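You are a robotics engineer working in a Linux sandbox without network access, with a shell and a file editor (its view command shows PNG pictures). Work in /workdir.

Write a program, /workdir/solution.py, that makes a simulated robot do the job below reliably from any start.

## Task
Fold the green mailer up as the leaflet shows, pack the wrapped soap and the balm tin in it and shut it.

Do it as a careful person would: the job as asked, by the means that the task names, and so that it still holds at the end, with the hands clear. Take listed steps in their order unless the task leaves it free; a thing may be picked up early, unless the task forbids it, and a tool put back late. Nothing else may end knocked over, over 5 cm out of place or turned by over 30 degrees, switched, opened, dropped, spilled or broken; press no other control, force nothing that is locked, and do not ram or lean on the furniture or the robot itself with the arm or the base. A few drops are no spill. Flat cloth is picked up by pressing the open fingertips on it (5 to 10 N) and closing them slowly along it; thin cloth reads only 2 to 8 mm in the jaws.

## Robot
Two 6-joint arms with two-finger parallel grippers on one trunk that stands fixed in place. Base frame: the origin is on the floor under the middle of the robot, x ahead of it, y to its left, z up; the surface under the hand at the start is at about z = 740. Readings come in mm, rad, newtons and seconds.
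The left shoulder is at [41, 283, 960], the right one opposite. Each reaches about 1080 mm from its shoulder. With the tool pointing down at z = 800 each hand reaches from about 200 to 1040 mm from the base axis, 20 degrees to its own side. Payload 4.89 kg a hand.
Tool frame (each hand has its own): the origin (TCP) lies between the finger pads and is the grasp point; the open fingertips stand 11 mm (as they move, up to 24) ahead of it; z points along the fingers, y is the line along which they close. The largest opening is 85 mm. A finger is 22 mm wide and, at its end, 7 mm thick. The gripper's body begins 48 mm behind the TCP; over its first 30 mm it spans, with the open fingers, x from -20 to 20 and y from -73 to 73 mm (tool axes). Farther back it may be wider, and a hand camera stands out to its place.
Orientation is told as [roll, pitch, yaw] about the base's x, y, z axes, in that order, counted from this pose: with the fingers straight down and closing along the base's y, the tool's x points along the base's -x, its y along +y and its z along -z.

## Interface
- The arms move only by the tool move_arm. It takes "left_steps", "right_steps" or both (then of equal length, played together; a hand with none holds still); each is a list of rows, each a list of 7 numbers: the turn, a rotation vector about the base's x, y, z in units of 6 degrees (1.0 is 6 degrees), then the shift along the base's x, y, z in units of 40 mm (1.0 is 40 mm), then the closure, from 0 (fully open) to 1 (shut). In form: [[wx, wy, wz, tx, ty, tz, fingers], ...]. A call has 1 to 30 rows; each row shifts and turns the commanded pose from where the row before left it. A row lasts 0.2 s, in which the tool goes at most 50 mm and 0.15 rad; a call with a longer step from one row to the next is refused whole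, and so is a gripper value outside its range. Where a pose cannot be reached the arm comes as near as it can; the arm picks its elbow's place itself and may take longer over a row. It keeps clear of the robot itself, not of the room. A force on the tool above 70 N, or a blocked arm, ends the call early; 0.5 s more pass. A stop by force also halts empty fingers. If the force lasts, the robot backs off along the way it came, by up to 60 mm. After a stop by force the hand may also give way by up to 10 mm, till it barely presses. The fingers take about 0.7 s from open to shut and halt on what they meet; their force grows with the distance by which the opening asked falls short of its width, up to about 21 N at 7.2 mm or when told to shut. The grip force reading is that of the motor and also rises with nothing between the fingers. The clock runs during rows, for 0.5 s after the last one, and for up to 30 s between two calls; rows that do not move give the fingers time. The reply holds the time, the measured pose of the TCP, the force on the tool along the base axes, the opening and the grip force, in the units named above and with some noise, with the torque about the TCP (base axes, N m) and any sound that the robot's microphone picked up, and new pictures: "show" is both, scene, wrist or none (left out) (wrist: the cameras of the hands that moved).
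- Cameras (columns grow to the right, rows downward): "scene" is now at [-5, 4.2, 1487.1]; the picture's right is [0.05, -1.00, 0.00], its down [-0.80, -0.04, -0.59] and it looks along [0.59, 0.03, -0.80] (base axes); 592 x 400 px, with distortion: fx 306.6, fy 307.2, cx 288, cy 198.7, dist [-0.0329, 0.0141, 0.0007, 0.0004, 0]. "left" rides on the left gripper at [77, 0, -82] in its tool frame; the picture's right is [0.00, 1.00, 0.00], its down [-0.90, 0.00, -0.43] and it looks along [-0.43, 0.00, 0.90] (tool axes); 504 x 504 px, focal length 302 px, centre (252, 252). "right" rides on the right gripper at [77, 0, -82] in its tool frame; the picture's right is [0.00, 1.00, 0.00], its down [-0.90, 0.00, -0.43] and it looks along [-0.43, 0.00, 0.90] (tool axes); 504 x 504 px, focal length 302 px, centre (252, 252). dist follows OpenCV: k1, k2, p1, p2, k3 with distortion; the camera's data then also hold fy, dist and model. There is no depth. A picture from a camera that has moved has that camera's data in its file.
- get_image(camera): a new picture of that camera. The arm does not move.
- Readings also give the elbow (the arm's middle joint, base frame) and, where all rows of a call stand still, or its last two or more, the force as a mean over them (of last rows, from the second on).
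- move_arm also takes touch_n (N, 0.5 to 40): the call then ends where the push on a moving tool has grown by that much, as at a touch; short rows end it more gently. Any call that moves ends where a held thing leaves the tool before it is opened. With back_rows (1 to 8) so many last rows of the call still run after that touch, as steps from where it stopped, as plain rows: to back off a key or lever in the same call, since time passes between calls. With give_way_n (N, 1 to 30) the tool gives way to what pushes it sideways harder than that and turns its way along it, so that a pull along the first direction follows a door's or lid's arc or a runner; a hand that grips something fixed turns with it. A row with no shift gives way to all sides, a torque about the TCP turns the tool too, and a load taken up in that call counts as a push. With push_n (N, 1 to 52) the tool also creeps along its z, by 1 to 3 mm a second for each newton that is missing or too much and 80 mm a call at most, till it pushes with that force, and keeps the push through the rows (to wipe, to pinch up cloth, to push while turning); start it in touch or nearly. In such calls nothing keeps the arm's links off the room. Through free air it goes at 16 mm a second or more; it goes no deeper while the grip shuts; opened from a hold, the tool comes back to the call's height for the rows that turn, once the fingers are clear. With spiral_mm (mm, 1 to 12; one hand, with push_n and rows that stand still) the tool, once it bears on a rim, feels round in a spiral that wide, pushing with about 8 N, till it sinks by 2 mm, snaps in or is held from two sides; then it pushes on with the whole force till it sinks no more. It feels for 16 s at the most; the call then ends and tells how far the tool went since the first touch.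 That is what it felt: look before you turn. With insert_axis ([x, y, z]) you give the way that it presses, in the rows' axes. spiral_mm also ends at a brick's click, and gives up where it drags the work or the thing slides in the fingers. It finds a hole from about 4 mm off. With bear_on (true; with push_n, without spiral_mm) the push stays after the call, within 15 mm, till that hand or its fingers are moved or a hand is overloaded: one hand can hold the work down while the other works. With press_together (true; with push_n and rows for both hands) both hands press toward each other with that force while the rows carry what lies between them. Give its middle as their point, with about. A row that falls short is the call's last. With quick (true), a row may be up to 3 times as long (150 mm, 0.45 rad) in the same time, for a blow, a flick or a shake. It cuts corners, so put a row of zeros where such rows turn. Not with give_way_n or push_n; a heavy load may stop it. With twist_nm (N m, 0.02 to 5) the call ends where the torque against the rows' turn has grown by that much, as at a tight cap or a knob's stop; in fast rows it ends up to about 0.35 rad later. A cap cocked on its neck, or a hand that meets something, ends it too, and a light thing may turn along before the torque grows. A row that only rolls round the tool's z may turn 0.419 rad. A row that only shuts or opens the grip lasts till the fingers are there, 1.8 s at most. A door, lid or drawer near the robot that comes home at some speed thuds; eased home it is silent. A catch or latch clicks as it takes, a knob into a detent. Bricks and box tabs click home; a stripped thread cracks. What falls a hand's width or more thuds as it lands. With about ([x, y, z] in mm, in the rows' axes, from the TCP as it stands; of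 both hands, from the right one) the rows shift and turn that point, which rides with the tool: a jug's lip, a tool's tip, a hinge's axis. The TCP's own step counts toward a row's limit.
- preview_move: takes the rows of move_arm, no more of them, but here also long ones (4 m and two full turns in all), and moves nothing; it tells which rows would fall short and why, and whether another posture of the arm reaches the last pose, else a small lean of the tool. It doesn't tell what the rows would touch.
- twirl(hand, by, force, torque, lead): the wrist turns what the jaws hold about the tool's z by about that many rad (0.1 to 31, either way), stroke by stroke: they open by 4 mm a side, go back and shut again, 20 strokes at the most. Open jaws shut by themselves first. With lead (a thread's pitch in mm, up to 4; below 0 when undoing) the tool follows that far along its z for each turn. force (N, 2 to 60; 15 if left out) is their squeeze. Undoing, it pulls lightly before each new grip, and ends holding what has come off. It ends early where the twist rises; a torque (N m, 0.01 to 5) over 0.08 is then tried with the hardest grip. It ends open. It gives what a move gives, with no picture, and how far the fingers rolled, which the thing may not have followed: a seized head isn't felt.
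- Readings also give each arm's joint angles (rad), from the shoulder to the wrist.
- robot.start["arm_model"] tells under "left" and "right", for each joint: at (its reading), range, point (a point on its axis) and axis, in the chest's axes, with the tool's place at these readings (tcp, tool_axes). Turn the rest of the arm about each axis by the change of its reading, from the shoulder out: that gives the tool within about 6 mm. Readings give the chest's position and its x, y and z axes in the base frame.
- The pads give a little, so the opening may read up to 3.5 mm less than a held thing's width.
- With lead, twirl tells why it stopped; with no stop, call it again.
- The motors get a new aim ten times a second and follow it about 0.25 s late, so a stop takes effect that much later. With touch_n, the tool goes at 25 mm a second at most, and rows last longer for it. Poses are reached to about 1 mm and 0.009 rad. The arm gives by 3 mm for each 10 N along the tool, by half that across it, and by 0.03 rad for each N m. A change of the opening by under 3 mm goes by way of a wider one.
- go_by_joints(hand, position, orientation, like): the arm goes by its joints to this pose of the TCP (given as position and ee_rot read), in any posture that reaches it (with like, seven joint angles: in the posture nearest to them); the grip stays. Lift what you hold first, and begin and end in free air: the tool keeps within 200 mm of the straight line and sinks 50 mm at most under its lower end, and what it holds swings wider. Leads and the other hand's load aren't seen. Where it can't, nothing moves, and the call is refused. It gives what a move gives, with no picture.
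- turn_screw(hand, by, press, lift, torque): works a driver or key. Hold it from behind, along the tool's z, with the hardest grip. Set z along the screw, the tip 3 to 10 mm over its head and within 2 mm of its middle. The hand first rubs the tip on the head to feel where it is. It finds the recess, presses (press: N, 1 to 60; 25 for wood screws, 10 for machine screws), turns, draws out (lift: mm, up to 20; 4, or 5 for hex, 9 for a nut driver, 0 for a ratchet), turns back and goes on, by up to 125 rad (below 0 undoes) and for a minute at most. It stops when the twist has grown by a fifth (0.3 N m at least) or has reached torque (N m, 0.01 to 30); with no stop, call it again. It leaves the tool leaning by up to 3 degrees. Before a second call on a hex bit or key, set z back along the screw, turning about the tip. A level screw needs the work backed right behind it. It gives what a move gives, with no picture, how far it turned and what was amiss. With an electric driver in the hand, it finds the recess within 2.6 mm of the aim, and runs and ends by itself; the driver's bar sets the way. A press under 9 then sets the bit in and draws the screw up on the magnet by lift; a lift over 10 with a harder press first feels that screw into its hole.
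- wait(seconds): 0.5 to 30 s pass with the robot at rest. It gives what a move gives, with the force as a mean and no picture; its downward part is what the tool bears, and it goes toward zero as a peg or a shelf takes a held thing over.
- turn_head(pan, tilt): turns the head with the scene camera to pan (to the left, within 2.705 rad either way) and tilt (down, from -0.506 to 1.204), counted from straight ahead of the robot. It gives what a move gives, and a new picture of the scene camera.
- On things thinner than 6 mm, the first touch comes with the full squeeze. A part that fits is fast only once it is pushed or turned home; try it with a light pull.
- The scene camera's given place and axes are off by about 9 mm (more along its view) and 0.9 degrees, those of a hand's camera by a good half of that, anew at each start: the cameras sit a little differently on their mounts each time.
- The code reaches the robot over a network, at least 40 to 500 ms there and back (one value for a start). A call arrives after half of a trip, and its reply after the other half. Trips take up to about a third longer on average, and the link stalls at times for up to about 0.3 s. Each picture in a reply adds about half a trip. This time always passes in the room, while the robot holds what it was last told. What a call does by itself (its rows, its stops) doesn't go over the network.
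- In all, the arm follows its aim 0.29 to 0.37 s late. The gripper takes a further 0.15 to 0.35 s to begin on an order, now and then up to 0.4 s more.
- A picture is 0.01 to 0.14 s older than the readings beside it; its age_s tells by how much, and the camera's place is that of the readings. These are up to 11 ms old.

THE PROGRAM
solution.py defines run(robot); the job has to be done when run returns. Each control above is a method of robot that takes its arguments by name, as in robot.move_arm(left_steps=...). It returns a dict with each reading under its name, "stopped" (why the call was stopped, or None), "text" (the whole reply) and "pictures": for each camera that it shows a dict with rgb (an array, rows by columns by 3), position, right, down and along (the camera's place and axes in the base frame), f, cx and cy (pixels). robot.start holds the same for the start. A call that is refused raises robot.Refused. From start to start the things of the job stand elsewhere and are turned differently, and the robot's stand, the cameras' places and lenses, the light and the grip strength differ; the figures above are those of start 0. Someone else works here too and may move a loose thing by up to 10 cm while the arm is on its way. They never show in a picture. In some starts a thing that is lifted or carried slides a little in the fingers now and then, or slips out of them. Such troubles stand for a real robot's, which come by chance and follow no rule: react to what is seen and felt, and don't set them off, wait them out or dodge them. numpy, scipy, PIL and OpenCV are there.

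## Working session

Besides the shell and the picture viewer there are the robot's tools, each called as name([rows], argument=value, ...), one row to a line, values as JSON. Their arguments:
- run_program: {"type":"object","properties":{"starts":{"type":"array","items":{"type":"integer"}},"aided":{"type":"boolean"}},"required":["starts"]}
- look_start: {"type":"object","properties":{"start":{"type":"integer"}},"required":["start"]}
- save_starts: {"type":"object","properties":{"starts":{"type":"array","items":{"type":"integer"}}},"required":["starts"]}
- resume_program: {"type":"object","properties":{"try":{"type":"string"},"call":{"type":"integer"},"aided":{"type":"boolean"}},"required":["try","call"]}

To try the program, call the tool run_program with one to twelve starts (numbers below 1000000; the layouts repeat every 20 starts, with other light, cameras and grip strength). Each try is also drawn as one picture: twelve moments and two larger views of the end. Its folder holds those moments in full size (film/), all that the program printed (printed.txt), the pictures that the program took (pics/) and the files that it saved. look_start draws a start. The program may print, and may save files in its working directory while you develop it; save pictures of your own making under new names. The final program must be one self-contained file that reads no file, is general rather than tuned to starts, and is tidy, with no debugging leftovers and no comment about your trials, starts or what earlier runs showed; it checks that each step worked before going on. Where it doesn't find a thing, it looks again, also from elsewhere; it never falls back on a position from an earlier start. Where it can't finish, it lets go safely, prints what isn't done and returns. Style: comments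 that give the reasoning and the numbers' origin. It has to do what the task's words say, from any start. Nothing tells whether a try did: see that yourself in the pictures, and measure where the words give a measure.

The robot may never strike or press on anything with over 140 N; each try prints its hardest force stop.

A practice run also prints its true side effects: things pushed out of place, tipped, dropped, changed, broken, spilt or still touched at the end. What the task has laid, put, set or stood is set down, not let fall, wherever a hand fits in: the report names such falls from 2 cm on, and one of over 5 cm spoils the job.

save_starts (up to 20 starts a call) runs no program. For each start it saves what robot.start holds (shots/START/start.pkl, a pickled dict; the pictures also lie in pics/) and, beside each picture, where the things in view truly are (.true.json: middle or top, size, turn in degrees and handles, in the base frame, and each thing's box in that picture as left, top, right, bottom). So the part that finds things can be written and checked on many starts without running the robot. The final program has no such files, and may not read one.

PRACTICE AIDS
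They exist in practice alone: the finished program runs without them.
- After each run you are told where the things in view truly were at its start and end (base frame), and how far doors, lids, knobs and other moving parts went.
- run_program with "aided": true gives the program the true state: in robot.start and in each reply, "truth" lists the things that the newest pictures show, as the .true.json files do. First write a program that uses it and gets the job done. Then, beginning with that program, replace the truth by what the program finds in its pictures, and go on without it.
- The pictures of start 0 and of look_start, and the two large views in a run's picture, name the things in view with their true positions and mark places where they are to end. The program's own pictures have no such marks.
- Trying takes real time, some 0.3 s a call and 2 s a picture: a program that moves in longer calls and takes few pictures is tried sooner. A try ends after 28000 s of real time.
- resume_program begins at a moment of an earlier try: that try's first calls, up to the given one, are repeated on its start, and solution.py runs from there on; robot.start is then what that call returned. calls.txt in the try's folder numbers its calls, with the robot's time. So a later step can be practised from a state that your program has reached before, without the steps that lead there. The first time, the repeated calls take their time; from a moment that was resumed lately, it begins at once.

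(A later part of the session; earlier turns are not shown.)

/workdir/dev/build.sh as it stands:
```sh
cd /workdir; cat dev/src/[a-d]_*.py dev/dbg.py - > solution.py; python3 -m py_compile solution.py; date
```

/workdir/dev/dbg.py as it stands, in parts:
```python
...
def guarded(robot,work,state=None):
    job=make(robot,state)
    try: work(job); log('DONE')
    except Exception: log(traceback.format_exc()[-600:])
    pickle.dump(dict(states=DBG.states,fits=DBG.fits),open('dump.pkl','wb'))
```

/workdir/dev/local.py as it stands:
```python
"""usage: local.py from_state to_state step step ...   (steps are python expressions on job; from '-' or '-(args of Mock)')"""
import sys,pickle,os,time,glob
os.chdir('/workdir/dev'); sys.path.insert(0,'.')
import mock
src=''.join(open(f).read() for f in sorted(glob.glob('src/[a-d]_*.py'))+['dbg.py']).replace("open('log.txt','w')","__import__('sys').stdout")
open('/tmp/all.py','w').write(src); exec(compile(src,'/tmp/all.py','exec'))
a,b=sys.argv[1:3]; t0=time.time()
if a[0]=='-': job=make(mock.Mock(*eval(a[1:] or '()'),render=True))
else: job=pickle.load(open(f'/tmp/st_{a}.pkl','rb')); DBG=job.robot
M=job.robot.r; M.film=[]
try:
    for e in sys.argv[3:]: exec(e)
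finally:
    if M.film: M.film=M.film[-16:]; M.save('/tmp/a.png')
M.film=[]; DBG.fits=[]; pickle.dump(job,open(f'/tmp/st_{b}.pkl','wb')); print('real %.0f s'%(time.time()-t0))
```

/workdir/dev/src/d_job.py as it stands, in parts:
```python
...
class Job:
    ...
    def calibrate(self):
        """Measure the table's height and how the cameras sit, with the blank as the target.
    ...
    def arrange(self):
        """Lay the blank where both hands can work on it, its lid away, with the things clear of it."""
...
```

```bash
cd /workdir; cat dev/mock.py; nproc; free -g | head -2
```

```text
"""My own rough stand-in for the robot, built from measurements: for clearances and code errors only."""
import numpy as np, mujoco, cv2, time
from scipy.spatial.transform import Rotation as Rot
from scipy.spatial import ConvexHull
R0=np.diag([-1.,1,-1]); T=1.5
def mir(P,s,t=1): return [(x*s,y*t) for x,y in P]
def rect(a,b,c,d): return [(a,c),(b,c),(b,d),(a,d)]
EAR=[(88.9,58.3),(136,58.3),(140,62.3),(140,104),(115,117.8),(88.9,118.5)]
WING=[(83,122),(92,123),(103,128),(120,142),(139,168),(139,205),(83,225)]
PAN={'F':('base',(0,-56),(-1,0,0),rect(-88.4,88.4,-119,-56.5),177),'B':('base',(0,56),(1,0,0),rect(-88.4,88.4,56.5,119.7),177),
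     'L':('B',(0,120.2),(1,0,0),rect(-82.5,82.5,120.7,229.5),165),
     'T':('L',(0,229.5),(1,0,0),[(-78,230),(78,230),(78,270),(72,283),(59,288.5),(-59,288.5),(-72,283),(-78,270)],156)}
NAMES={'F':'front wall','B':'back wall','L':'lid','T':'tuck flap'}
for n,s,nn in (('l',-1,'left'),('r',1,'right')):
    ax=(0,-s,0)
    PAN[n+'fe']=('F',(88.4*s,-88),ax,mir(EAR,s,-1),60); PAN[n+'be']=('B',(88.4*s,88),ax,mir(EAR,s),60)
    PAN[n+'o']=('base',(90.7*s,0),ax,mir(rect(91.2,154.7,-57,57),s),112)
    PAN[n+'t']=(n+'o',(154.7*s,0),ax,mir(rect(154.9,159.5,-54.2,54.2),s),108)
    PAN[n+'i']=(n+'t',(159.7*s,0),ax,mir([(159.9,-54.2),(221.7,-51),(221.7,51),(159.9,54.2)],s),108)
    PAN[n+'w']=('L',(82.5*s,174),ax,mir(WING,s),103)
    for k,v in dict(fe='front ear',be='back ear',o='outer wall',t='wall top',i='inner wall',w='lid wing').items(): NAMES[n+k]=nn+' '+v
def f(v,k=1e-3): return ' '.join('%g'%(x*k) for x in np.ravel(v))
def xml(m,soap,tin,edge):
    assets=''
    def body(n):
        nonlocal assets
        par,piv,ax,poly,L=PAN[n]; pp=(0,0) if par=='base' else PAN[par][1]
        V=[(x-piv[0],y-piv[1],z) for x,y in poly for z in (-T/2,T/2)]
        assets+=f'<mesh name="{n}" vertex="{f(V)}"/>'
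        return f'<body name="{n}" pos="{f((piv[0]-pp[0],piv[1]-pp[1],0))}"><joint name="{n}" axis="{f(ax,1)}" stiffness="{L*3.6e-4}" damping="{L*1.5e-5}" armature="3e-5" frictionloss="{L*1.5e-5}" range="-90 178"/><geom name="{n}" class="card" type="mesh" mesh="{n}"/>'+''.join(body(c) for c in PAN if PAN[c][0]==n)+'</body>'
    card=f'<body name="base" pos="{f((m[0],m[1],740+T/2))}" euler="0 0 {m[2]}"><joint name="base" type="free" armature="1e-4"/><geom name="base" class="card" type="box" size="{f((90.7,56,T/2))}"/>'+''.join(body(c) for c in PAN if PAN[c][0]=='base')+'</body>'
    hands=act=eq=''
    for h in 'lr':
        fing=''
            n=f'{h}{i}'
            fing+=f'''<body gravcomp="1" pos="{f((0,12.7*s,-83))}"><joint name="{n}" axis="{-s} 0 0" armature="0.003" damping="0.3"/><geom name="{h}_knuckle{i}" class="hand" type="box" size="{f((19.5,5,27))}" pos="{f((0,0,28))}"/>
             <body gravcomp="1" pos="{f((0,0,57.15))}"><joint name="{n}b" axis="{s} 0 0" armature="0.003"/>
              <geom name="{h}_pad{i}" class="hand" type="box" size="{f((11,3.5,20))}" pos="{f((0,-3.33*s,30.15))}" friction="0.9" priority="2" condim="4"/>
              <geom name="{h}_fol{i}" class="hand" type="box" size="{f((8,3.3,20))}" pos="{f((0,3.5*s,23))}"/>
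              <geom name="{h}_fol2{i}" class="hand" type="box" size="{f((14,12,6))}" pos="{f((0,8*s,0))}"/></body></body>
             <body gravcomp="1" pos="{f((0,0,0))}"><joint name="{n}c" type="slide" axis="0 {s} 0" armature="1"/><geom name="{h}_link{i}" class="hand" type="capsule" size="0.009" fromto="{f((0,22*s,-30,0,34*s,-44))}"/></body>
             <geom name="{h}_link2{i}" class="hand" type="capsule" size="0.011" fromto="{f((0,42*s,-55,0,57*s,-73))}"/>'''
            eq+=f'<joint joint1="{n}b" joint2="{n}" solref="0.004 1" solimp="0.99 0.999 0.001"/><joint joint1="{n}c" joint2="{n}" polycoef="0.0055 0.054 0 0 0"/>'
        eq+=f'<joint joint1="{h}0" joint2="{h}1" solref="0.02 1"/>'
        act+=f'<position name="{h}" joint="{h}0" kp="35" kv="1.5" forcerange="-2.4 2.4"/>'
        hands+=f'''<body name="{h}" gravcomp="1" pos="0.5 {0.3 if h=='l' else -0.3} 1.0" quat="0 0 1 0"><joint name="{h}" type="free"/><inertial pos="0 0 0" mass="12" diaginertia=".15 .15 .15"/>
          <geom name="{h}_palm" class="hand" type="box" size="{f((20,38,25))}" pos="{f((0,0,-78))}"/>
          <geom name="{h}_body" class="hand" type="cylinder" size="{f((39,90))}" pos="{f((0,0,-190))}"/>
          <geom name="{h}_box" class="hand" type="box" size="{f((13,18,26))}" pos="{f((-46,0,-110))}"/>
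          <geom name="{h}_cam" class="hand" type="box" size="{f((13,15,16))}" pos="{f((85,0,-100))}" euler="0 -25 0"/>{fing}</body>'''
    return f'''<mujoco><option timestep="0.001" integrator="implicitfast" cone="elliptic" impratio="10"><flag multiccd="enable"/></option>
    <default><geom solref="0.003 1" solimp="0.98 0.999 0.0005"/><default class="card"><geom density="300" friction="0.3" contype="1" conaffinity="1" rgba=".26 .40 .27 1"/></default>
    <default class="hand"><geom friction="0.5" contype="0" conaffinity="1" density="800" rgba=".13 .12 .1 1"/></default></default><asset>{assets}</asset>
    <worldbody><geom name="table" type="box" size=".36 .68 .02" pos="{f((edge+360,0,720))}" friction="0.3" rgba=".43 .31 .21 1"/>{card}{hands}
    <body name="soap" pos="{f((soap[0],soap[1],750))}" euler="0 0 {soap[2]}"><freejoint/><geom name="soap" type="box" size=".0375 .024 .01" mass=".08" friction=".4" rgba=".77 .65 .35 1"/></body>
    <body name="tin" pos="{f((tin[0],tin[1],749))}"><freejoint/><geom name="tin" type="cylinder" size=".026 .009" mass=".04" friction=".4" rgba=".7 .64 .52 1"/></body>
    </worldbody><equality>{eq}</equality><actuator>{act}</actuator></mujoco>'''
def arm_points(h,p,R):
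    s=1 if h=='left' else -1; z=R[:,2]; W=p-242*z; d=W[:2]-[60,420*s]
    a=np.arctan2(d[1],d[0])+s*np.arcsin(min(1,134/np.linalg.norm(d))); r=np.array([np.cos(a),np.sin(a),0]); l=np.array([-r[1],r[0],0])
    ax=np.cross(z,l); sing=np.linalg.norm(ax); ax/=sing; w2=W-100*ax; w1=w2+127*s*l; sh=np.array([60,420*s,960.])
    u,v=(w1-sh)@r,(w1-sh)[2]; D=np.hypot(u,v); c=np.clip((425**2+D*D-392**2)/(2*425*D),-1,1); e=np.arctan2(v,u)+np.arccos(c)
    el=sh+425*(np.cos(e)*r+[0,0,np.sin(e)]); q6=np.degrees(np.arctan2(np.cross(-ax,R[:,0])@-z,-ax@R[:,0]))
    return dict(caps=[(W-45*z,p-110*z,42,'tool'),(w2-45*ax,W,42,'w2'),(w1+45*s*l,w2,42,'w1'),(el-7*s*l,w1,40,'fore'),(sh-138*s*l,el-138*s*l,58,'upper')],reach=D,q6=q6,sing=sing)
def segd(a,b,c,d):
    t=np.linspace(0,1,12)[:,None]; return np.linalg.norm((a+(b-a)*t)[:,None]-(c+(d-c)*t)[None],axis=2).min()
class Refused(Exception): pass
class Mock:
    Refused=Refused
    def __init__(s,m=(522,-26,-90),soap=(431,300,-143),tin=(432,-361),edge=300,render=False):
        s.m=mujoco.MjModel.from_xml_string(xml(m,soap,tin,edge)); s.d=mujoco.MjData(s.m); s.render=render
        s.H={'left':'l','right':'r'}; s.cmd={}; s.g={}; s.film=[]; s.touch={}; s.near={}; s.sound=None; s.locked=set()
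        for h,n in s.H.items():
            for i in '01':
                for b in ('','b'): s.d.joint(n+i+b).qpos=0.696
                s.d.joint(n+i+'c').qpos=0.043
            s.g[h]=0
        mujoco.mj_forward(s.m,s.d)
        for h in s.H: s.cmd[h]=s.pose(h)
        s.aim=dict(s.cmd); s.gaim=dict(s.g); s.F={h:np.zeros(3) for h in s.H}
        s.q=np.array([s.m.joint(n).qposadr[0] for n in PAN]); s.rng=np.random.default_rng(0)
        s.jid=np.array([s.m.joint(n).id for n in PAN]); s.top=np.full(len(PAN),0.157); s.My=np.array([PAN[n][4] for n in PAN])*0.07/177
        for n in 'lr':
            a=s.m.joint(n).dofadr[0]; s.m.dof_damping[a:a+3]=350; s.m.dof_damping[a+3:a+6]=4
        s.names=[s.m.geom(i).name for i in range(s.m.ngeom)]; s.shape=[s.hull(i) for i in range(s.m.ngeom)]
        s.hg={n:[i for i,k in enumerate(s.names) if k.startswith(n+'_')] for n in 'lr'}
        s.step(0.2); s.start=s.reply(None,'both',list(s.H))
    def pose(s,h):
        b=s.d.body(s.H[h]); return b.xpos*1000,b.xmat.reshape(3,3).copy()
    def step(s,dur,goal={}):
        n=max(1,round(dur/0.01)); a=dict(s.aim); Rs={h:Rot.from_rotvec(np.outer(np.arange(1,n+1)/n,Rot.from_matrix(g[1]@a[h][1].T).as_rotvec())).as_matrix()@a[h][1] for h,g in goal.items()}
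        for k in range(n):
            for h,nm in s.H.items():
                if h in goal: s.aim[h]=(a[h][0]+(goal[h][0]-a[h][0])*(k+1)/n,Rs[h][k])
                p,R=s.pose(h); F=R@((R.T@(s.aim[h][0]-p))*[2.2,3,3.3]); E=s.aim[h][1]@R.T
                b=s.d.body(nm); b.xfrc_applied[:3]=F; b.xfrc_applied[3:]=16*np.array([E[2,1]-E[1,2],E[0,2]-E[2,0],E[1,0]-E[0,1]])
                s.F[h]=-F+350*s.d.joint(nm).qvel[:3]
                s.gaim[h]+=np.clip(s.g[h]-s.gaim[h],-0.014,0.014)
                s.d.actuator(nm).ctrl=np.arcsin((85*(1-s.gaim[h])-(7.2 if s.gaim[h]>0.995 else 0))/114.3-0.1028)
            th=s.d.qpos[s.q]; r=s.m.qpos_spring[s.q]; over=np.abs(th-r)-0.157; sg=np.sign(th-r)
            r=r+sg*(np.maximum(0,over-0.9*abs(r))*0.3+np.maximum(0,over-0.587*abs(r))*0.63*0.01/1.9); s.m.qpos_spring[s.q]=r
            s.top=np.maximum(s.top,abs(th)); s.m.jnt_stiffness[s.jid]=s.My*(1+0.05*s.top)/(0.157+0.47*(s.top-0.157))
            for c in 'lr':
                if c not in s.locked and abs(s.ang(c+'t')-90)<25 and abs(s.ang(c+'o')-90)<8 and s.ang(c+'t')+s.ang(c+'i')>177: s.locked.add(c); s.sound='click, click'
                if c in s.locked:
                    for j in 'oti': s.m.joint(c+j).stiffness=1.5; s.m.qpos_spring[s.m.joint(c+j).qposadr]=np.pi/2
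            mujoco.mj_step(s.m,s.d,10)
        s.watch()
    def cf(s,h):
        F=np.zeros(3); w=np.zeros(6); G=s.hg[s.H[h]]
        for i,(a,b) in enumerate(s.d.contact.geom):
            if a in G or b in G:
                mujoco.mj_contactForce(s.m,s.d,i,w); F+=(1 if b in G else -1)*(w[:3]@s.d.contact.frame[i].reshape(3,3))
        return F
    def watch(s):
        w=np.zeros(6)
        for i,(a,b) in enumerate(s.d.contact.geom):
            a,b=s.names[a],s.names[b]
            if 'table' in (a,b) and '_' not in a+b: continue
            mujoco.mj_contactForce(s.m,s.d,i,w)
            if w[0]>0.05:
                k='-'.join(sorted((a.rstrip('01'),b.rstrip('01')),key=lambda x:'_' not in x)); s.touch[k]=max(s.touch.get(k,0),w[0])
        A={h:arm_points(h,*s.pose(h)) for h in s.H}
        def near(k,v): s.near[k]=min(s.near.get(k,1e9),v)
        for h,a in A.items():
            if a['reach']>790: near(h+' reach',817-a['reach'])
            if abs(a['q6'])>160: near(h+' q6',175-abs(a['q6']))
            if a['sing']<0.3: near(h+' sing',a['sing']*57)
            for c in a['caps']:
                if min(c[0][2],c[1][2])-c[2]<760: near(h+c[3]+'-table',min(c[0][2],c[1][2])-c[2]-740)
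                g=s.d.body('T'); e=[g.xpos*1000+g.xmat.reshape(3,3)@[x,59,0] for x in (-70,70)]; d=segd(c[0],c[1],*e)-c[2]
                if d<10 and c[3]!='tool': near(h+c[3]+'-flap',d)
        for c in A['left']['caps'][:3]:
            for e in A['right']['caps'][:3]:
                d=segd(c[0],c[1],e[0],e[1])-c[2]-e[2]
                if d<30: near(c[3]+'/'+e[3],d)
        if np.linalg.norm(s.pose('left')[0]-s.pose('right')[0])<260:
            d,a,b=min((mujoco.mj_geomDistance(s.m,s.d,a,b,0.03,None),a,b) for a in s.hg['l'] for b in s.hg['r'])
            if d<0.02: near(s.names[a]+'/'+s.names[b],d*1000)
    def ang(s,n): return float(np.degrees(s.d.joint(n).qpos[0]))
    def hull(s,i):
        t,z=s.m.geom_type[i],s.m.geom_size[i]*1000; a=np.linspace(0,2*np.pi,16,endpoint=False)
        if t==7: k=s.m.geom_dataid[i]; V=s.m.mesh_vert[s.m.mesh_vertadr[k]:][:s.m.mesh_vertnum[k]]*1000.
        elif t==6: V=np.array([[x,y,w] for x in (-1,1) for y in (-1,1) for w in (-1,1)])*z
        else: V=np.array([[z[0]*np.cos(x),z[0]*np.sin(x),w*(z[1]+(z[0]*.7 if t==3 else 0))] for x in (a if t==5 else a[::2]) for w in (-1,1)])
        V=V.astype(float); faces=[]
        for e in np.unique(np.round(ConvexHull(V).equations,3),axis=0):
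            P=V[V@e[:3]>(V@e[:3]).max()-0.3]
            if len(P)<3: continue
            c=P.mean(0); u=P[0]-c; faces.append((P[np.argsort(np.arctan2((P-c)@np.cross(e[:3],u),(P-c)@u))],e[:3]))
        return faces
    def draw(s,pos,axes,fl,w,h,edges=False):
        im=np.full((h,w,3),(100,90,70),np.uint8); Z=np.zeros((h,w),np.float32)
        for i,faces in enumerate(s.shape):
            R=axes@s.d.geom_xmat[i].reshape(3,3); p=axes@(s.d.geom_xpos[i]*1000-pos)
            if s.names[i].endswith('cam') and np.linalg.norm(p)<40: continue
            for P,n in faces:
                P=P@R.T+p; n=R@n; d=P[0]@n
                if d>=0 or P[:,2].max()<10: continue
                if P[:,2].min()<10:
                    Q=[]
                    for a,b in zip(P,np.roll(P,-1,0)):
                        if a[2]>=10: Q.append(a)
                        if (a[2]>=10)!=(b[2]>=10): Q.append(a+(b-a)*(10-a[2])/(b[2]-a[2]))
                    P=np.array(Q)
                uv=P[:,:2]/P[:,2:]*fl+[w/2-.5,h/2-.5]; x0,y0=np.clip(np.floor(uv.min(0)),0,[w,h]).astype(int); x1,y1=np.clip(np.ceil(uv.max(0))+1,0,[w,h]).astype(int)
                if x1<=x0 or y1<=y0: continue
                X=np.arange(x0,x1,dtype=np.float32)[None]; Y=np.arange(y0,y1,dtype=np.float32)[:,None]; dm=np.full((y1-y0,x1-x0),1e9,np.float32)
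                for a,b in zip(uv,np.roll(uv,-1,0)):
                    e=(b-a)/(np.linalg.norm(b-a)+1e-9); dm=np.minimum(dm,(X-a[0])*e[1]-(Y-a[1])*e[0])
                iz=(n[0]*(X+.5-w/2)/fl+n[1]*(Y+.5-h/2)/fl+n[2])/d; k=(dm>=0)&(iz>Z[y0:y1,x0:x1]); Z[y0:y1,x0:x1][k]=iz[k]
                col=s.m.geom_rgba[i,:3]*255*(0.75+0.3*(axes.T@n)@[-.3,.3,.9])*(1.5 if edges else 1); im[y0:y1,x0:x1][k]=np.clip(col,0,255)
                if edges: im[y0:y1,x0:x1][k&(dm<0.7)]=0
        return im
    def snap(s,tag,eye=(-260,-300,260),fl=520):
        c=s.d.body('base').xpos*1000+[0,0,60]; z=-np.array(eye,float); z/=np.linalg.norm(z); x=np.cross(z,[0,0,1]); x/=np.linalg.norm(x)
        im=s.draw(c+eye,np.array([x,np.cross(z,x),z]),fl,400,330,True); cv2.putText(im,str(tag),(3,14),0,.5,(255,255,0)); s.film.append(im)
    def save(s,path,cols=4):
        F=s.film+[s.film[0]*0]*(-len(s.film)%cols); cv2.imwrite(path,np.vstack([np.hstack(F[i:i+cols]) for i in range(0,len(F),cols)])[:,:,::-1])
    def picture(s,c):
        if c=='scene': pos=np.array([-5,4,1487.]); A=np.array([[0,-1,0],[-.8,0,-.6],[.6,0,-.8]]); fl,w,h=300,592,400
        else:
            p,R=s.pose(c); pos=p+R@[77,0,-82]; A=np.array([[0,1,0],[-.9025,0,-.4307],[-.4307,0,.9025]])@R.T; fl,w,h=301.9,504,504
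        return dict(rgb=s.draw(pos+A.T@[2,-3,2],Rot.from_rotvec([.005,-.006,.004]).as_matrix()@A,fl,w,h) if s.render else None,position=pos,right=A[0],down=A[1],along=A[2],f=fl,cx=w/2,cy=h/2,age_s=.05)
    def reply(s,stopped,show,hands):
        r=dict(stopped=stopped,clock=s.d.time,text='heard: '+s.sound if s.sound else '',pictures={})
        if s.sound: r['heard']=s.sound; s.sound=None
        for h,n in s.H.items():
            p,R=s.pose(h); r[h+'_position']=list(p); r[h+'_ee_rot']=list(Rot.from_matrix(R@R0).as_euler('xyz')); r[h+'_ft_force']=r[h+'_mean force']=list(s.cf(h))
            r[h+'_opening']=max(0,sum((np.sin(s.d.joint(n+i).qpos[0])+.1028)*57.15 for i in '01')); r[h+'_moment']=[0,0,0]; r[h+'_finger_force']=0
        for c in {'both':['scene']+hands,'scene':['scene'],'wrist':hands}.get(show,[]): r['pictures'][c]=s.picture(c)
        def th(b,n):
            b=s.d.body(b); return dict(name=n,centre=list(np.round(b.xpos*1000,1).tolist()),yaw=round(float(np.degrees(np.arctan2(b.xmat[3],b.xmat[0]))),1),tilt=round(float(np.degrees(np.arccos(min(1,b.xmat[8]))))))
        r['truth']=[th('base','green mailer'),th('soap','wrapped soap'),th('tin','balm tin')]+[dict(name='green mailer '+NAMES[n],now=s.ang(n)) for n in PAN]
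        return r
    def move_arm(s,left_steps=None,right_steps=None,show=None,touch_n=None,**kw):
        rows={h:np.array(v,float) for h,v in (('left',left_steps),('right',right_steps)) if v is not None}; stopped=None
        for v in rows.values():
            if not 1<=len(v)<=30 or len({len(x) for x in rows.values()})>1 or np.linalg.norm(v[:,:3],axis=1).max()*np.radians(6)>.15 or np.linalg.norm(v[:,3:6],axis=1).max()>1.25 or v[:,6].min()<0 or v[:,6].max()>1: raise Refused('bad rows')
        F0={h:s.cf(h) for h in rows}
        for i in range(len(v)):
            a=dict(s.cmd); n=max(1,int(max(np.linalg.norm(v[i,3:6])*40 for v in rows.values())/0.4)) if touch_n else 1
            for k in range(1,n+1):
                for h,v in rows.items(): s.cmd[h]=(a[h][0]+v[i,3:6]*40*k/n,Rot.from_rotvec(v[i,:3]*np.radians(6)*k/n).as_matrix()@a[h][1]); s.g[h]=v[i,6]
                s.step(max(0.2/n,0.02),{h:s.cmd[h] for h in rows})
                if any(np.linalg.norm(s.cf(h)-F0[h])>(touch_n or 999) or np.linalg.norm(s.F[h])>140 or np.linalg.norm(s.cf(h))>70 for h in rows):
                    stopped='the force on the tool changed by as much as was asked' if touch_n else 'force'
                    for h in s.H: s.cmd[h]=s.aim[h]=s.pose(h)
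                    break
            if stopped: break
        s.step(0.8); return s.reply(stopped,show,list(rows))
    def wait(s,seconds): s.step(seconds+.3); return s.reply(None,None,[])
    def get_image(s,camera): s.step(.3); r=s.reply(None,None,[]); r['pictures'][camera]=s.picture(camera); return r
    def turn_head(s,pan,tilt): return s.get_image('scene')
    def put(s,**a):
        for n,v in a.items():
            s.d.joint(n).qpos=np.radians(v); s.m.qpos_spring[s.m.joint(n).qposadr]=np.radians(v); s.top[list(PAN).index(n)]=max(.157,np.radians(v)*1.7)
2
               total        used        free      shared  buff/cache   available
Mem:               3           0           3           0           0           3
```

```bash
cd /workdir; (python3 dev/local.py "-((480,-130,-90),(431,300,-143),(432,-520),320)" a "job.calibrate()" "job.arrange()" "job.raise_long_walls()" > /tmp/m1.txt 2>&1 && python3 dev/local.py a b "job.turn_in_ears()" > /tmp/m2.txt 2>&1 && python3 dev/local.py b c "job.close_sides()" > /tmp/m3.txt 2>&1 ) > /dev/null 2>&1 &
sh dev/build.sh <<'EOF'
FIX=False
def work(job):
    job.calibrate(); job.arrange()
def run(robot): guarded(robot, work)
EOF
```

```text
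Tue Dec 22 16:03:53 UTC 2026
```

run_program(starts=[0,6,9,11], aided=true)

```text
start 0: the program ran to its end; ended at 206 s after 89 calls; force stops 0; side effects: none; picture: runs/023_start0/film.png
truly, at the start (base frame, mm): green mailer middle [616.0, -50.0, 741.0], turned 74.0 degrees; wrapped soap middle [428.0, 369.0, 750.0], turned 40.0 degrees; green mailer inside top [612.0, -49.0, 742.0], turned 74.0 degrees; balm tin middle [525.0, -326.0, 749.0], turned 74.0 degrees; green mailer right inner wall middle [669.0, 134.0, 741.0], turned to 0.0 degrees (shut 90.0, open 0.0); green mailer right wall top middle [660.0, 101.0, 741.0], turned to 0.0 degrees (shut 90.0, open 0.0); green mailer right outer wall middle [650.0, 69.0, 741.0], turned to -0.0 degrees (shut 90.0, open 0.0); green mailer right back ear middle [565.0, 83.0, 741.0], turned to 0.0 degrees (shut 90.0, open 0.0); green mailer right front ear middle [731.0, 35.0, 741.0], turned to -0.0 degrees (shut 90.0, open 0.0); leaflet middle [871.0, 409.0, 873.0], turned -79.0 degrees; green mailer right lid wing middle [477.0, 101.0, 741.0], turned to 0.0 degrees (shut 90.0, open 0.0); green mailer left inner wall middle [564.0, -233.0, 741.0], turned to 0.0 degrees (shut 90.0, open 0.0); green mailer left front ear middle [668.0, -182.0, 741.0], turned to -0.0 degrees (shut 90.0, open 0.0); green mailer back wall middle [532.0, -25.0, 741.0], turned to -0.0 degrees (shut 90.0, open 0.0); green mailer left wall top middle [573.0, -201.0, 741.0], turned to 0.0 degrees (shut 90.0, open 0.0); green mailer front wall middle [701.0, -74.0, 741.0], turned to 0.0 degrees (shut 90.0, open 0.0)
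truly, at the end (base frame, mm): green mailer middle [500.0, -142.0, 741.0], turned -54.0 degrees; wrapped soap middle [428.0, 369.0, 750.0], turned 40.0 degrees; green mailer inside top [503.0, -139.0, 742.0], turned -54.0 degrees; green mailer back wall middle [572.0, -90.0, 741.0], turned to 0.0 degrees (shut 90.0, open 0.0); green mailer front wall middle [429.0, -193.0, 741.0], turned to 0.3 degrees (shut 90.0, open 0.0); green mailer left outer wall middle [428.0, -42.0, 741.0], turned to 0.0 degrees (shut 90.0, open 0.0); green mailer left back ear middle [504.0, 1.0, 741.0], turned to 0.5 degrees (shut 90.0, open 0.0); green mailer right outer wall middle [572.0, -241.0, 741.0], turned to 0.0 degrees (shut 90.0, open 0.0); green mailer left front ear middle [364.0, -100.0, 741.0], turned to 0.6 degrees (shut 90.0, open 0.0); green mailer left wall top middle [408.0, -14.0, 741.0], turned to 0.0 degrees (shut 90.0, open 0.0); green mailer right back ear middle [636.0, -183.0, 741.0], turned to 0.1 degrees (shut 90.0, open 0.0); green mailer right front ear middle [496.0, -284.0, 741.0], turned to 0.1 degrees (shut 90.0, open 0.0); green mailer lid middle [642.0, -39.0, 741.0], turned to -0.0 degrees (shut 90.0, open 0.0); green mailer right wall top middle [592.0, -269.0, 741.0], turned to 0.0 degrees (shut 90.0, open 0.0); green mailer left inner wall middle [389.0, 14.0, 741.0], turned to -0.0 degrees (shut 90.0, open 0.0); green mailer left lid wing middle [581.0, 48.0, 741.0], turned to 0.4 degrees (shut 90.0, open 0.0)
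truly, parts that move: green mailer right inner wall turns from 90 (shut) to 0 (open) degrees: 0 at the start, -0.1 to 0 on the way, 0 at the end; green mailer right wall top turns from 90 (shut) to 0 (open) degrees: 0 at the start, -0.1 to 0 on the way, 0 at the end; green mailer right outer wall turns from 90 (shut) to 0 (open) degrees: -0 at the start, -0 to 0.1 on the way, 0 at the end; green mailer right back ear turns from 90 (shut) to 0 (open) degrees: 0 at the start, 0 to 0.1 on the way, 0.1 at the end; green mailer right front ear turns from 90 (shut) to 0 (open) degrees: -0 at the start, -0 to 0.1 on the way, 0.1 at the end; green mailer right lid wing turns from 90 (shut) to 0 (open) degrees: 0 at the start, 0 to 0.5 on the way, 0.5 at the end; green mailer left inner wall turns from 90 (shut) to 0 (open) degrees: 0 at the start, -0.1 to 0 on the way, -0 at the end; green mailer left front ear turns from 90 (shut) to 0 (open) degrees: -0 at the start, -0 to 0.6 on the way, 0.6 at the end

start 6: the program ran to its end; ended at 222 s after 96 calls; force stops 0; side effects: none; picture: runs/023_start6/film.png
truly, at the start (base frame, mm): green mailer middle [522.0, -26.0, 741.0], turned -82.0 degrees; wrapped soap middle [431.0, 236.0, 750.0], turned -143.0 degrees; green mailer inside top [526.0, -26.0, 742.0], turned -82.0 degrees; balm tin middle [432.0, -361.0, 749.0], turned -90.0 degrees; green mailer left back ear middle [591.0, 98.0, 741.0], turned to 0.0 degrees (shut 90.0, open 0.0); green mailer left wall top middle [500.0, 130.0, 741.0], turned to 0.0 degrees (shut 90.0, open 0.0); green mailer left outer wall middle [505.0, 96.0, 741.0], turned to -0.0 degrees (shut 90.0, open 0.0); green mailer left inner wall middle [495.0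, 163.0, 741.0], turned to 0.0 degrees (shut 90.0, open 0.0); green mailer left lid wing middle [681.0, 104.0, 741.0], turned to 0.0 degrees (shut 90.0, open 0.0); green mailer back wall middle [609.0, -14.0, 741.0], turned to -0.0 degrees (shut 90.0, open 0.0); green mailer left front ear middle [420.0, 74.0, 741.0], turned to -0.0 degrees (shut 90.0, open 0.0); green mailer lid middle [695.0, -2.0, 741.0], turned to -0.0 degrees (shut 90.0, open 0.0); green mailer right inner wall middle [548.0, -215.0, 741.0], turned to 0.0 degrees (shut 90.0, open 0.0); green mailer right wall top middle [544.0, -182.0, 741.0], turned to 0.0 degrees (shut 90.0, open 0.0); green mailer tuck flap middle [778.0, 10.0, 741.0], turned to -0.0 degrees (shut 90.0, open 0.0); green mailer front wall middle [435.0, -38.0, 741.0], turned to 0.0 degrees (shut 90.0, open 0.0)
truly, at the end (base frame, mm): green mailer middle [481.0, -132.0, 741.0], turned -84.0 degrees; wrapped soap middle [433.0, 260.0, 750.0], turned -180.0 degrees; green mailer inside top [485.0, -131.0, 742.0], turned -84.0 degrees; balm tin middle [430.0, -517.0, 749.0], turned -89.0 degrees; green mailer front wall middle [394.0, -140.0, 741.0], turned to 0.2 degrees (shut 90.0, open 0.0); green mailer back wall middle [569.0, -123.0, 741.0], turned to 0.0 degrees (shut 90.0, open 0.0); green mailer left outer wall middle [469.0, -9.0, 741.0], turned to 0.0 degrees (shut 90.0, open 0.0); green mailer right outer wall middle [494.0, -254.0, 741.0], turned to 0.0 degrees (shut 90.0, open 0.0); green mailer left front ear middle [384.0, -28.0, 741.0], turned to 0.0 degrees (shut 90.0, open 0.0); green mailer left back ear middle [556.0, -11.0, 741.0], turned to 0.5 degrees (shut 90.0, open 0.0); green mailer right front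 ear middle [407.0, -253.0, 741.0], turned to 0.0 degrees (shut 90.0, open 0.0); green mailer right back ear middle [579.0, -236.0, 741.0], turned to 0.3 degrees (shut 90.0, open 0.0); green mailer left wall top middle [466.0, 25.0, 741.0], turned to 0.0 degrees (shut 90.0, open 0.0); green mailer right wall top middle [497.0, -288.0, 741.0], turned to 0.0 degrees (shut 90.0, open 0.0); green mailer lid middle [655.0, -115.0, 741.0], turned to -0.0 degrees (shut 90.0, open 0.0); green mailer left inner wall middle [463.0, 58.0, 741.0], turned to 0.0 degrees (shut 90.0, open 0.0)
truly, parts that move: green mailer left back ear turns from 90 (shut) to 0 (open) degrees: 0 at the start, 0 to 0.5 on the way, 0.5 at the end; green mailer left wall top turns from 90 (shut) to 0 (open) degrees: 0 at the start, 0 to 0 on the way, 0 at the end; green mailer left outer wall turns from 90 (shut) to 0 (open) degrees: -0 at the start, -0 to -0 on the way, 0 at the end; green mailer left inner wall turns from 90 (shut) to 0 (open) degrees: 0 at the start, 0 to 0 on the way, 0 at the end; green mailer left lid wing turns from 90 (shut) to 0 (open) degrees: 0 at the start, 0 to 0.4 on the way, 0.4 at the end; green mailer back wall turns from 90 (shut) to 0 (open) degrees: -0 at the start, -0 to -0 on the way, 0 at the end; green mailer left front ear turns from 90 (shut) to 0 (open) degrees: -0 at the start, -0 to -0 on the way, 0 at the end; green mailer lid turns from 90 (shut) to 0 (open) degrees: -0 at the start, -0 to -0 on the way, -0 at the end

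start 9: the program ran to its end; ended at 127 s after 55 calls; force stops 0; side effects: none; picture: runs/023_start9/film.png
truly, at the start (base frame, mm): green mailer middle [588.0, 13.0, 741.0], turned -106.0 degrees; wrapped soap middle [618.0, 370.0, 750.0], turned -75.0 degrees; green mailer inside top [592.0, 12.0, 742.0], turned -106.0 degrees; balm tin middle [582.0, -242.0, 749.0], turned 21.0 degrees; green mailer right lid wing middle [726.0, -139.0, 741.0], turned to 0.0 degrees (shut 90.0, open 0.0); green mailer right back ear middle [639.0, -120.0, 741.0], turned to 0.0 degrees (shut 90.0, open 0.0); green mailer right inner wall middle [534.0, -170.0, 741.0], turned to 0.0 degrees (shut 90.0, open 0.0); green mailer right wall top middle [543.0, -138.0, 741.0], turned to 0.0 degrees (shut 90.0, open 0.0); green mailer right outer wall middle [553.0, -105.0, 741.0], turned to -0.0 degrees (shut 90.0, open 0.0); green mailer left front ear middle [537.0, 146.0, 741.0], turned to -0.0 degrees (shut 90.0, open 0.0); green mailer lid middle [756.0, -37.0, 741.0], turned to -0.0 degrees (shut 90.0, open 0.0); green mailer left inner wall middle [642.0, 196.0, 741.0], turned to 0.0 degrees (shut 90.0, open 0.0); green mailer left wall top middle [632.0, 164.0, 741.0], turned to 0.0 degrees (shut 90.0, open 0.0); green mailer back wall middle [672.0, -12.0, 741.0], turned to -0.0 degrees (shut 90.0, open 0.0); green mailer left outer wall middle [623.0, 131.0, 741.0], turned to -0.0 degrees (shut 90.0, open 0.0); green mailer tuck flap middle [836.0, -60.0, 741.0], turned to -0.0 degrees (shut 90.0, open 0.0)
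truly, at the end (base frame, mm): green mailer middle [545.0, -119.0, 741.0], turned -93.0 degrees; wrapped soap middle [618.0, 370.0, 750.0], turned -75.0 degrees; green mailer inside top [549.0, -119.0, 742.0], turned -93.0 degrees; balm tin middle [733.0, -367.0, 749.0], turned 21.0 degrees; green mailer right inner wall middle [534.0, -309.0, 741.0], turned to 0.1 degrees (shut 90.0, open 0.0); green mailer right wall top middle [536.0, -276.0, 741.0], turned to 0.1 degrees (shut 90.0, open 0.0); green mailer right outer wall middle [538.0, -241.0, 741.0], turned to 0.0 degrees (shut 90.0, open 0.0); green mailer right back ear middle [624.0, -237.0, 741.0], turned to 0.4 degrees (shut 90.0, open 0.0); green mailer right front ear middle [452.0, -227.0, 741.0], turned to 0.4 degrees (shut 90.0, open 0.0); green mailer right lid wing middle [714.0, -235.0, 741.0], turned to 0.2 degrees (shut 90.0, open 0.0); green mailer left inner wall middle [556.0, 72.0, 741.0], turned to 0.0 degrees (shut 90.0, open 0.0); green mailer left wall top middle [554.0, 38.0, 741.0], turned to 0.0 degrees (shut 90.0, open 0.0); green mailer back wall middle [633.0, -124.0, 741.0], turned to -0.0 degrees (shut 90.0, open 0.0); green mailer left outer wall middle [552.0, 4.0, 741.0], turned to -0.0 degrees (shut 90.0, open 0.0); green mailer front wall middle [457.0, -113.0, 741.0], turned to 0.2 degrees (shut 90.0, open 0.0)
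truly, parts that move: green mailer right lid wing turns from 90 (shut) to 0 (open) degrees: 0 at the start, 0 to 0.2 on the way, 0.2 at the end; green mailer right back ear turns from 90 (shut) to 0 (open) degrees: 0 at the start, 0 to 0.4 on the way, 0.4 at the end; green mailer right inner wall turns from 90 (shut) to 0 (open) degrees: 0 at the start, 0 to 0.1 on the way, 0.1 at the end; green mailer right wall top turns from 90 (shut) to 0 (open) degrees: 0 at the start, 0 to 0.1 on the way, 0.1 at the end; green mailer right outer wall turns from 90 (shut) to 0 (open) degrees: -0 at the start, -0 to -0 on the way, 0 at the end; green mailer left front ear turns from 90 (shut) to 0 (open) degrees: -0 at the start, -0 to -0 on the way, 0 at the end; green mailer lid turns from 90 (shut) to 0 (open) degrees: -0 at the start, -0 to -0 on the way, 0 at the end; green mailer left inner wall turns from 90 (shut) to 0 (open) degrees: 0 at the start, 0 to 0 on the way, 0 at the end

start 11: the program ran to its end; ended at 56 s after 30 calls; force stops 0; side effects: none; picture: runs/023_start11/film.png
truly, at the start (base frame, mm): green mailer middle [556.0, -95.0, 741.0], turned -80.0 degrees; wrapped soap middle [473.0, 327.0, 750.0], turned 81.0 degrees; green mailer inside top [560.0, -94.0, 742.0], turned -80.0 degrees; balm tin middle [388.0, -345.0, 749.0], turned 124.0 degrees; green mailer left inner wall middle [524.0, 94.0, 741.0], turned to 0.0 degrees (shut 90.0, open 0.0); green mailer right inner wall middle [588.0, -283.0, 741.0], turned to 0.0 degrees (shut 90.0, open 0.0); green mailer left wall top middle [529.0, 60.0, 741.0], turned to 0.0 degrees (shut 90.0, open 0.0); green mailer right wall top middle [582.0, -250.0, 741.0], turned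 to 0.0 degrees (shut 90.0, open 0.0); green mailer left outer wall middle [535.0, 27.0, 741.0], turned to -0.0 degrees (shut 90.0, open 0.0); green mailer left back ear middle [622.0, 31.0, 741.0], turned to 0.0 degrees (shut 90.0, open 0.0); green mailer right outer wall middle [576.0, -216.0, 741.0], turned to -0.0 degrees (shut 90.0, open 0.0); green mailer right back ear middle [660.0, -192.0, 741.0], turned to 0.0 degrees (shut 90.0, open 0.0); green mailer left front ear middle [452.0, 2.0, 741.0], turned to -0.0 degrees (shut 90.0, open 0.0); green mailer right lid wing middle [747.0, -170.0, 741.0], turned to 0.0 degrees (shut 90.0, open 0.0); green mailer right front ear middle [490.0, -221.0, 741.0], turned to -0.0 degrees (shut 90.0, open 0.0); green mailer left lid wing middle [711.0, 40.0, 741.0], turned to 0.0 degrees (shut 90.0, open 0.0)
truly, at the end (base frame, mm): green mailer middle [556.0, -95.0, 741.0], turned -80.0 degrees; wrapped soap middle [473.0, 327.0, 750.0], turned 81.0 degrees; green mailer inside top [560.0, -94.0, 742.0], turned -80.0 degrees; balm tin middle [388.0, -345.0, 749.0], turned 124.0 degrees; green mailer right front ear middle [490.0, -221.0, 741.0], turned to 0.0 degrees (shut 90.0, open 0.0); green mailer right inner wall middle [588.0, -283.0, 741.0], turned to -0.0 degrees (shut 90.0, open 0.0); green mailer right wall top middle [582.0, -250.0, 741.0], turned to -0.0 degrees (shut 90.0, open 0.0); green mailer right outer wall middle [577.0, -216.0, 741.0], turned to 0.0 degrees (shut 90.0, open 0.0); green mailer front wall middle [470.0, -109.0, 741.0], turned to 0.0 degrees (shut 90.0, open 0.0); leaflet middle [810.0, 332.0, 873.0], turned -105.0 degrees; green mailer right back ear middle [660.0, -192.0, 741.0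], turned to 0.0 degrees (shut 90.0, open 0.0); green mailer left front ear middle [452.0, 2.0, 741.0], turned to 0.0 degrees (shut 90.0, open 0.0); green mailer left inner wall middle [524.0, 94.0, 741.0], turned to -0.0 degrees (shut 90.0, open 0.0); green mailer back wall middle [643.0, -80.0, 741.0], turned to 0.0 degrees (shut 90.0, open 0.0); green mailer left wall top middle [530.0, 60.0, 741.0], turned to -0.0 degrees (shut 90.0, open 0.0); green mailer left outer wall middle [535.0, 27.0, 741.0], turned to 0.0 degrees (shut 90.0, open 0.0)
truly, parts that move: green mailer left inner wall turns from 90 (shut) to 0 (open) degrees: 0 at the start, 0 to 0 on the way, -0 at the end; green mailer right inner wall turns from 90 (shut) to 0 (open) degrees: 0 at the start, 0 to 0 on the way, -0 at the end; green mailer left wall top turns from 90 (shut) to 0 (open) degrees: 0 at the start, 0 to 0 on the way, -0 at the end; green mailer right wall top turns from 90 (shut) to 0 (open) degrees: 0 at the start, 0 to 0 on the way, -0 at the end; green mailer left outer wall turns from 90 (shut) to 0 (open) degrees: -0 at the start, -0 to -0 on the way, 0 at the end; green mailer left back ear turns from 90 (shut) to 0 (open) degrees: 0 at the start, 0 to 0 on the way, 0 at the end; green mailer right outer wall turns from 90 (shut) to 0 (open) degrees: -0 at the start, -0 to -0 on the way, 0 at the end; green mailer right back ear turns from 90 (shut) to 0 (open) degrees: 0 at the start, 0 to 0 on the way, 0 at the end
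```

```bash
cd /workdir; for s in 11 0; do echo == $s; grep -v ': *$' runs/023_start$s/log.txt | cut -c1-200 | tail -62; done
```

```text
== 11
  FIT0 n=199 moved[2.3,-0.2;2.3] err[7.8,-4.9,1.7]  0.1s
#4 t7 calibrate:  box[8,-5,0,2,0] 
#6 t13 calibrate:  box[8,-5,0,2,0] 
#8 t17 calibrate:  box[8,-5,0,2,0] 
#10 t21 withdraw:  box[8,-5,0,2,0] 
#11 t24 calibrate:  box[8,-5,0,2,0] 
#13 t30 calibrate:  box[8,-5,0,2,0] 
#15 t34 calibrate:  box[8,-5,0,2,0] 
#17 t36 feel_table:  box[8,-5,0,2,0] 
#18 t38 feel_table:  box[8,-5,0,2,0]  AIMr[-1,0,14,0,0,0,0]
  !! stopped in row 5 (right hand): the force on the tool changed by as much as was asked; the commanded pose now lies on the row's lin
#19 t39 feel_table:  box[8,-5,0,2,0] 
  FIT1 n=1131 moved[6.5,-6.1;0.9] err[1.4,1.1,0.8]  table 740.3 scene[1.0,3.8,-14.1,-0.0,0.3,-0.7] left[2.3,-2.5,-8.6,0.2,0.0,0.1] right[3.9,2.2,-13.5,-0.0,0.1,0.5] 2.0s
#20 t45 withdraw:  box[8,-5,0,2,0] 
  FIT2 n=202 moved[0.1,-0.5;0.1] err[1.4,1.0,0.9]  0.1s
  balm tin by scene: [ 382.5 -339.     0. ] true [388.0, -345.0, 749.0] 124.0 tilt 0
  wrapped soap by scene: [474. 325.  79.] true [473.0, 327.0, 750.0] 81.0 tilt 0
#23 t50 pick:   AIMr[0,0,13,0,0,0,0]
  !! right hand out of reach, approached as far as the arm can: row 9 (row 9: the arm would meet the robot's body; short by 14.0 mm and
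#24 t50 pick:   AIMr[0,0,13,0,0,0,0]
  !! right hand out of reach, approached as far as the arm can: row 1 (row 1: the arm would meet the robot's body; short by 13.0 mm and
#25 t51 pick:   AIMr[0,0,13,0,0,0,0]
  !! right hand out of reach, approached as far as the arm can: row 1 (row 1: the arm would meet the robot's body; short by 12.0 mm and
#26 t52 pick:   AIMr[-1,0,13,0,0,0,0]
  !! right hand out of reach, approached as far as the arm can: row 1 (row 1: the arm would meet the robot's body; short by 13.0 mm and
#27 t53 pick:   AIMr[-1,0,13,0,0,0,0]
  !! right hand out of reach, approached as far as the arm can: row 1 (row 1: the arm would meet the robot's body; short by 12.0 mm and
#28 t54 pick:   AIMr[-1,0,13,0,0,0,0]
  !! right hand out of reach, approached as far as the arm can: row 1 (row 1: the arm would meet the robot's body; short by 12.0 mm and
#29 t55 pick:   AIMr[-1,0,13,0,0,0,0]
  !! right hand out of reach, approached as far as the arm can: row 1 (row 1: the arm would meet the robot's body; short by 12.0 mm and
#30 t56 pick:   AIMr[-1,0,13,0,0,0,0]
  !! right hand out of reach, approached as far as the arm can: row 1 (row 1: the arm would meet the robot's body; short by 13.0 mm and
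~~~~~~~~~^^
  File "solution.py", line 677, in arrange
    self.set_aside(thing, (clearance(swept) > 65) & (clearance(~top) > 85))
    ~~~~~~~~~~~~~~^^^^^^^^^^^^^^^^^^^^^^^^^^^^^^^^^^^^^^^^^^^^^^^^^^^^^^^^^
  File "solution.py", line 773, in set_aside
    side = self.pick(thing)
  File "solution.py", line 735, in pick
    self.arms.move({side: [raised(above, 60), above]}, rest=2)
    ~~~~~~~~~~~~~~^^^^^^^^^^^^^^^^^^^^^^^^^^^^^^^^^^^^^^^^^^^^
  File "solution.py", line 529, in move
    raise Failed('a move was cut short: ' + why)
<run_path>.Failed: a move was cut short: a pose was out of reach

== 0
#38 t82 slide_blank: Rf[-2,0,6] box[-88,5,0,-37,0] 
#39 t83 slide_blank:  box[-88,5,0,-37,0] 
#40 t87 withdraw:  box[-88,5,0,-37,0] 
  FIT4 n=206 moved[0.0,0.5;0.5] err[0.0,-0.7,0.5]  0.1s
  balm tin by scene: [ 685. -406.    0.] true [689.0, -408.0, 749.0] 74.0 tilt 0
  wrapped soap by scene: [427.  367.5  40. ] true [428.0, 369.0, 750.0] 40.0 tilt 0
#44 t94 slide_blank: Rf[-2,3,9] 
#45 t101 slide_blank: Rf[-1,-1,9] box[-53,9,0,-23,0] 
#46 t103 slide_blank: Rf[-1,-1,8] box[-51,18,0,-29,0] 
#47 t104 slide_blank:  box[-50,19,0,-29,0] 
#48 t108 withdraw:  box[-50,19,0,-29,0] 
  FIT5 n=186 moved[-0.3,0.1;-0.7] err[0.1,-0.3,-0.3]  0.1s
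  balm tin by scene: [ 685.  -405.5    0. ] true [689.0, -408.0, 749.0] 74.0 tilt 0
  wrapped soap by scene: [427.  367.5  40. ] true [428.0, 369.0, 750.0] 40.0 tilt 0
#52 t114 slide_blank: Rf[-2,-1,9] 
#53 t120 slide_blank: Rf[0,-3,8] box[-25,7,0,-17,0] 
#54 t121 slide_blank:  box[-25,7,0,-17,0] 
#55 t125 withdraw:  box[-25,7,0,-17,0] 
  FIT6 n=181 moved[0.4,0.3;0.3] err[-0.4,-0.6,-0.3]  0.1s
  balm tin by scene: [ 685. -406.    0.] true [689.0, -408.0, 749.0] 74.0 tilt 0
  wrapped soap by scene: [427.  367.5  40. ] true [428.0, 369.0, 750.0] 40.0 tilt 0
#59 t132 slide_blank: Rf[-3,-1,7] 
#60 t137 slide_blank: Rf[0,-2,10] box[-26,12,0,-16,0] 
#61 t138 slide_blank:  box[-26,12,0,-17,0] 
#62 t142 withdraw:  box[-26,12,0,-17,0] 
  FIT7 n=168 moved[1.8,0.4;1.5] err[0.1,-1.2,-0.5]  0.1s
  balm tin by scene: [ 685. -406.    0.] true [689.0, -408.0, 749.0] 74.0 tilt 0
  wrapped soap by scene: [427.  367.5  40. ] true [428.0, 369.0, 750.0] 40.0 tilt 0
#66 t148 slide_blank: Rf[0,0,6] 
#67 t154 slide_blank: Rf[2,-1,9] box[2,0,0,-11,0] 
#68 t155 slide_blank:  box[2,0,0,-11,0] 
#69 t159 withdraw:  box[2,0,0,-11,0] 
  FIT8 n=168 moved[-0.9,0.2;-1.1] err[0.3,-0.6,0.1]  0.1s
  balm tin by scene: [ 685. -406.    0.] true [689.0, -408.0, 749.0] 74.0 tilt 0
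  wrapped soap by scene: [427.  367.5  40. ] true [428.0, 369.0, 750.0] 40.0 tilt 0
#73 t165 slide_blank: Rf[-1,-1,6] 
#74 t171 slide_blank: Rf[2,0,7] box[5,-1,0,-8,0] 
#75 t172 slide_blank:  box[5,-1,0,-8,0] 
#76 t176 withdraw:  box[5,-1,0,-8,0] 
  FIT9 n=173 moved[-0.1,0.2;-0.2] err[0.3,-0.5,0.2]  0.1s
  balm tin by scene: [ 685.  -405.5    0. ] true [689.0, -408.0, 749.0] 74.0 tilt 0
  wrapped soap by scene: [427.  367.5  40. ] true [428.0, 369.0, 750.0] 40.0 tilt 0
#80 t182 slide_blank: Rf[0,0,5] 
#81 t188 slide_blank: Rf[1,0,4] box[5,-3,0,-6,0] 
#82 t189 slide_blank:  box[5,-3,0,-6,0] 
#83 t193 withdraw: Rf[0,0,2] box[5,-3,0,-6,0] 
  FIT10 n=177 moved[-0.3,-0.1;-0.4] err[0.7,-0.6,0.4]  0.1s
  balm tin by scene: [ 685. -406.    0.] true [689.0, -408.0, 749.0] 74.0 tilt 0
  wrapped soap by scene: [427.  367.5  40. ] true [428.0, 369.0, 750.0] 40.0 tilt 0
#87 t199 slide_blank: Rf[1,-1,3] 
#88 t205 slide_blank: Rf[0,-1,4] box[11,-1,0,-3,0] 
#89 t206 slide_blank:  box[11,-1,0,-3,0] 
  File "solution.py", line 1174, in guarded
    try: work(job); log('DONE')
         ~~~~^^^^^
  File "solution.py", line 1181, in work
    job.calibrate(); job.arrange()
                     ~~~~~~~~~~~^^
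  File "solution.py", line 682, in arrange
    raise Failed('the blank could not be laid ready')
<run_path>.Failed: the blank could not be laid ready
```

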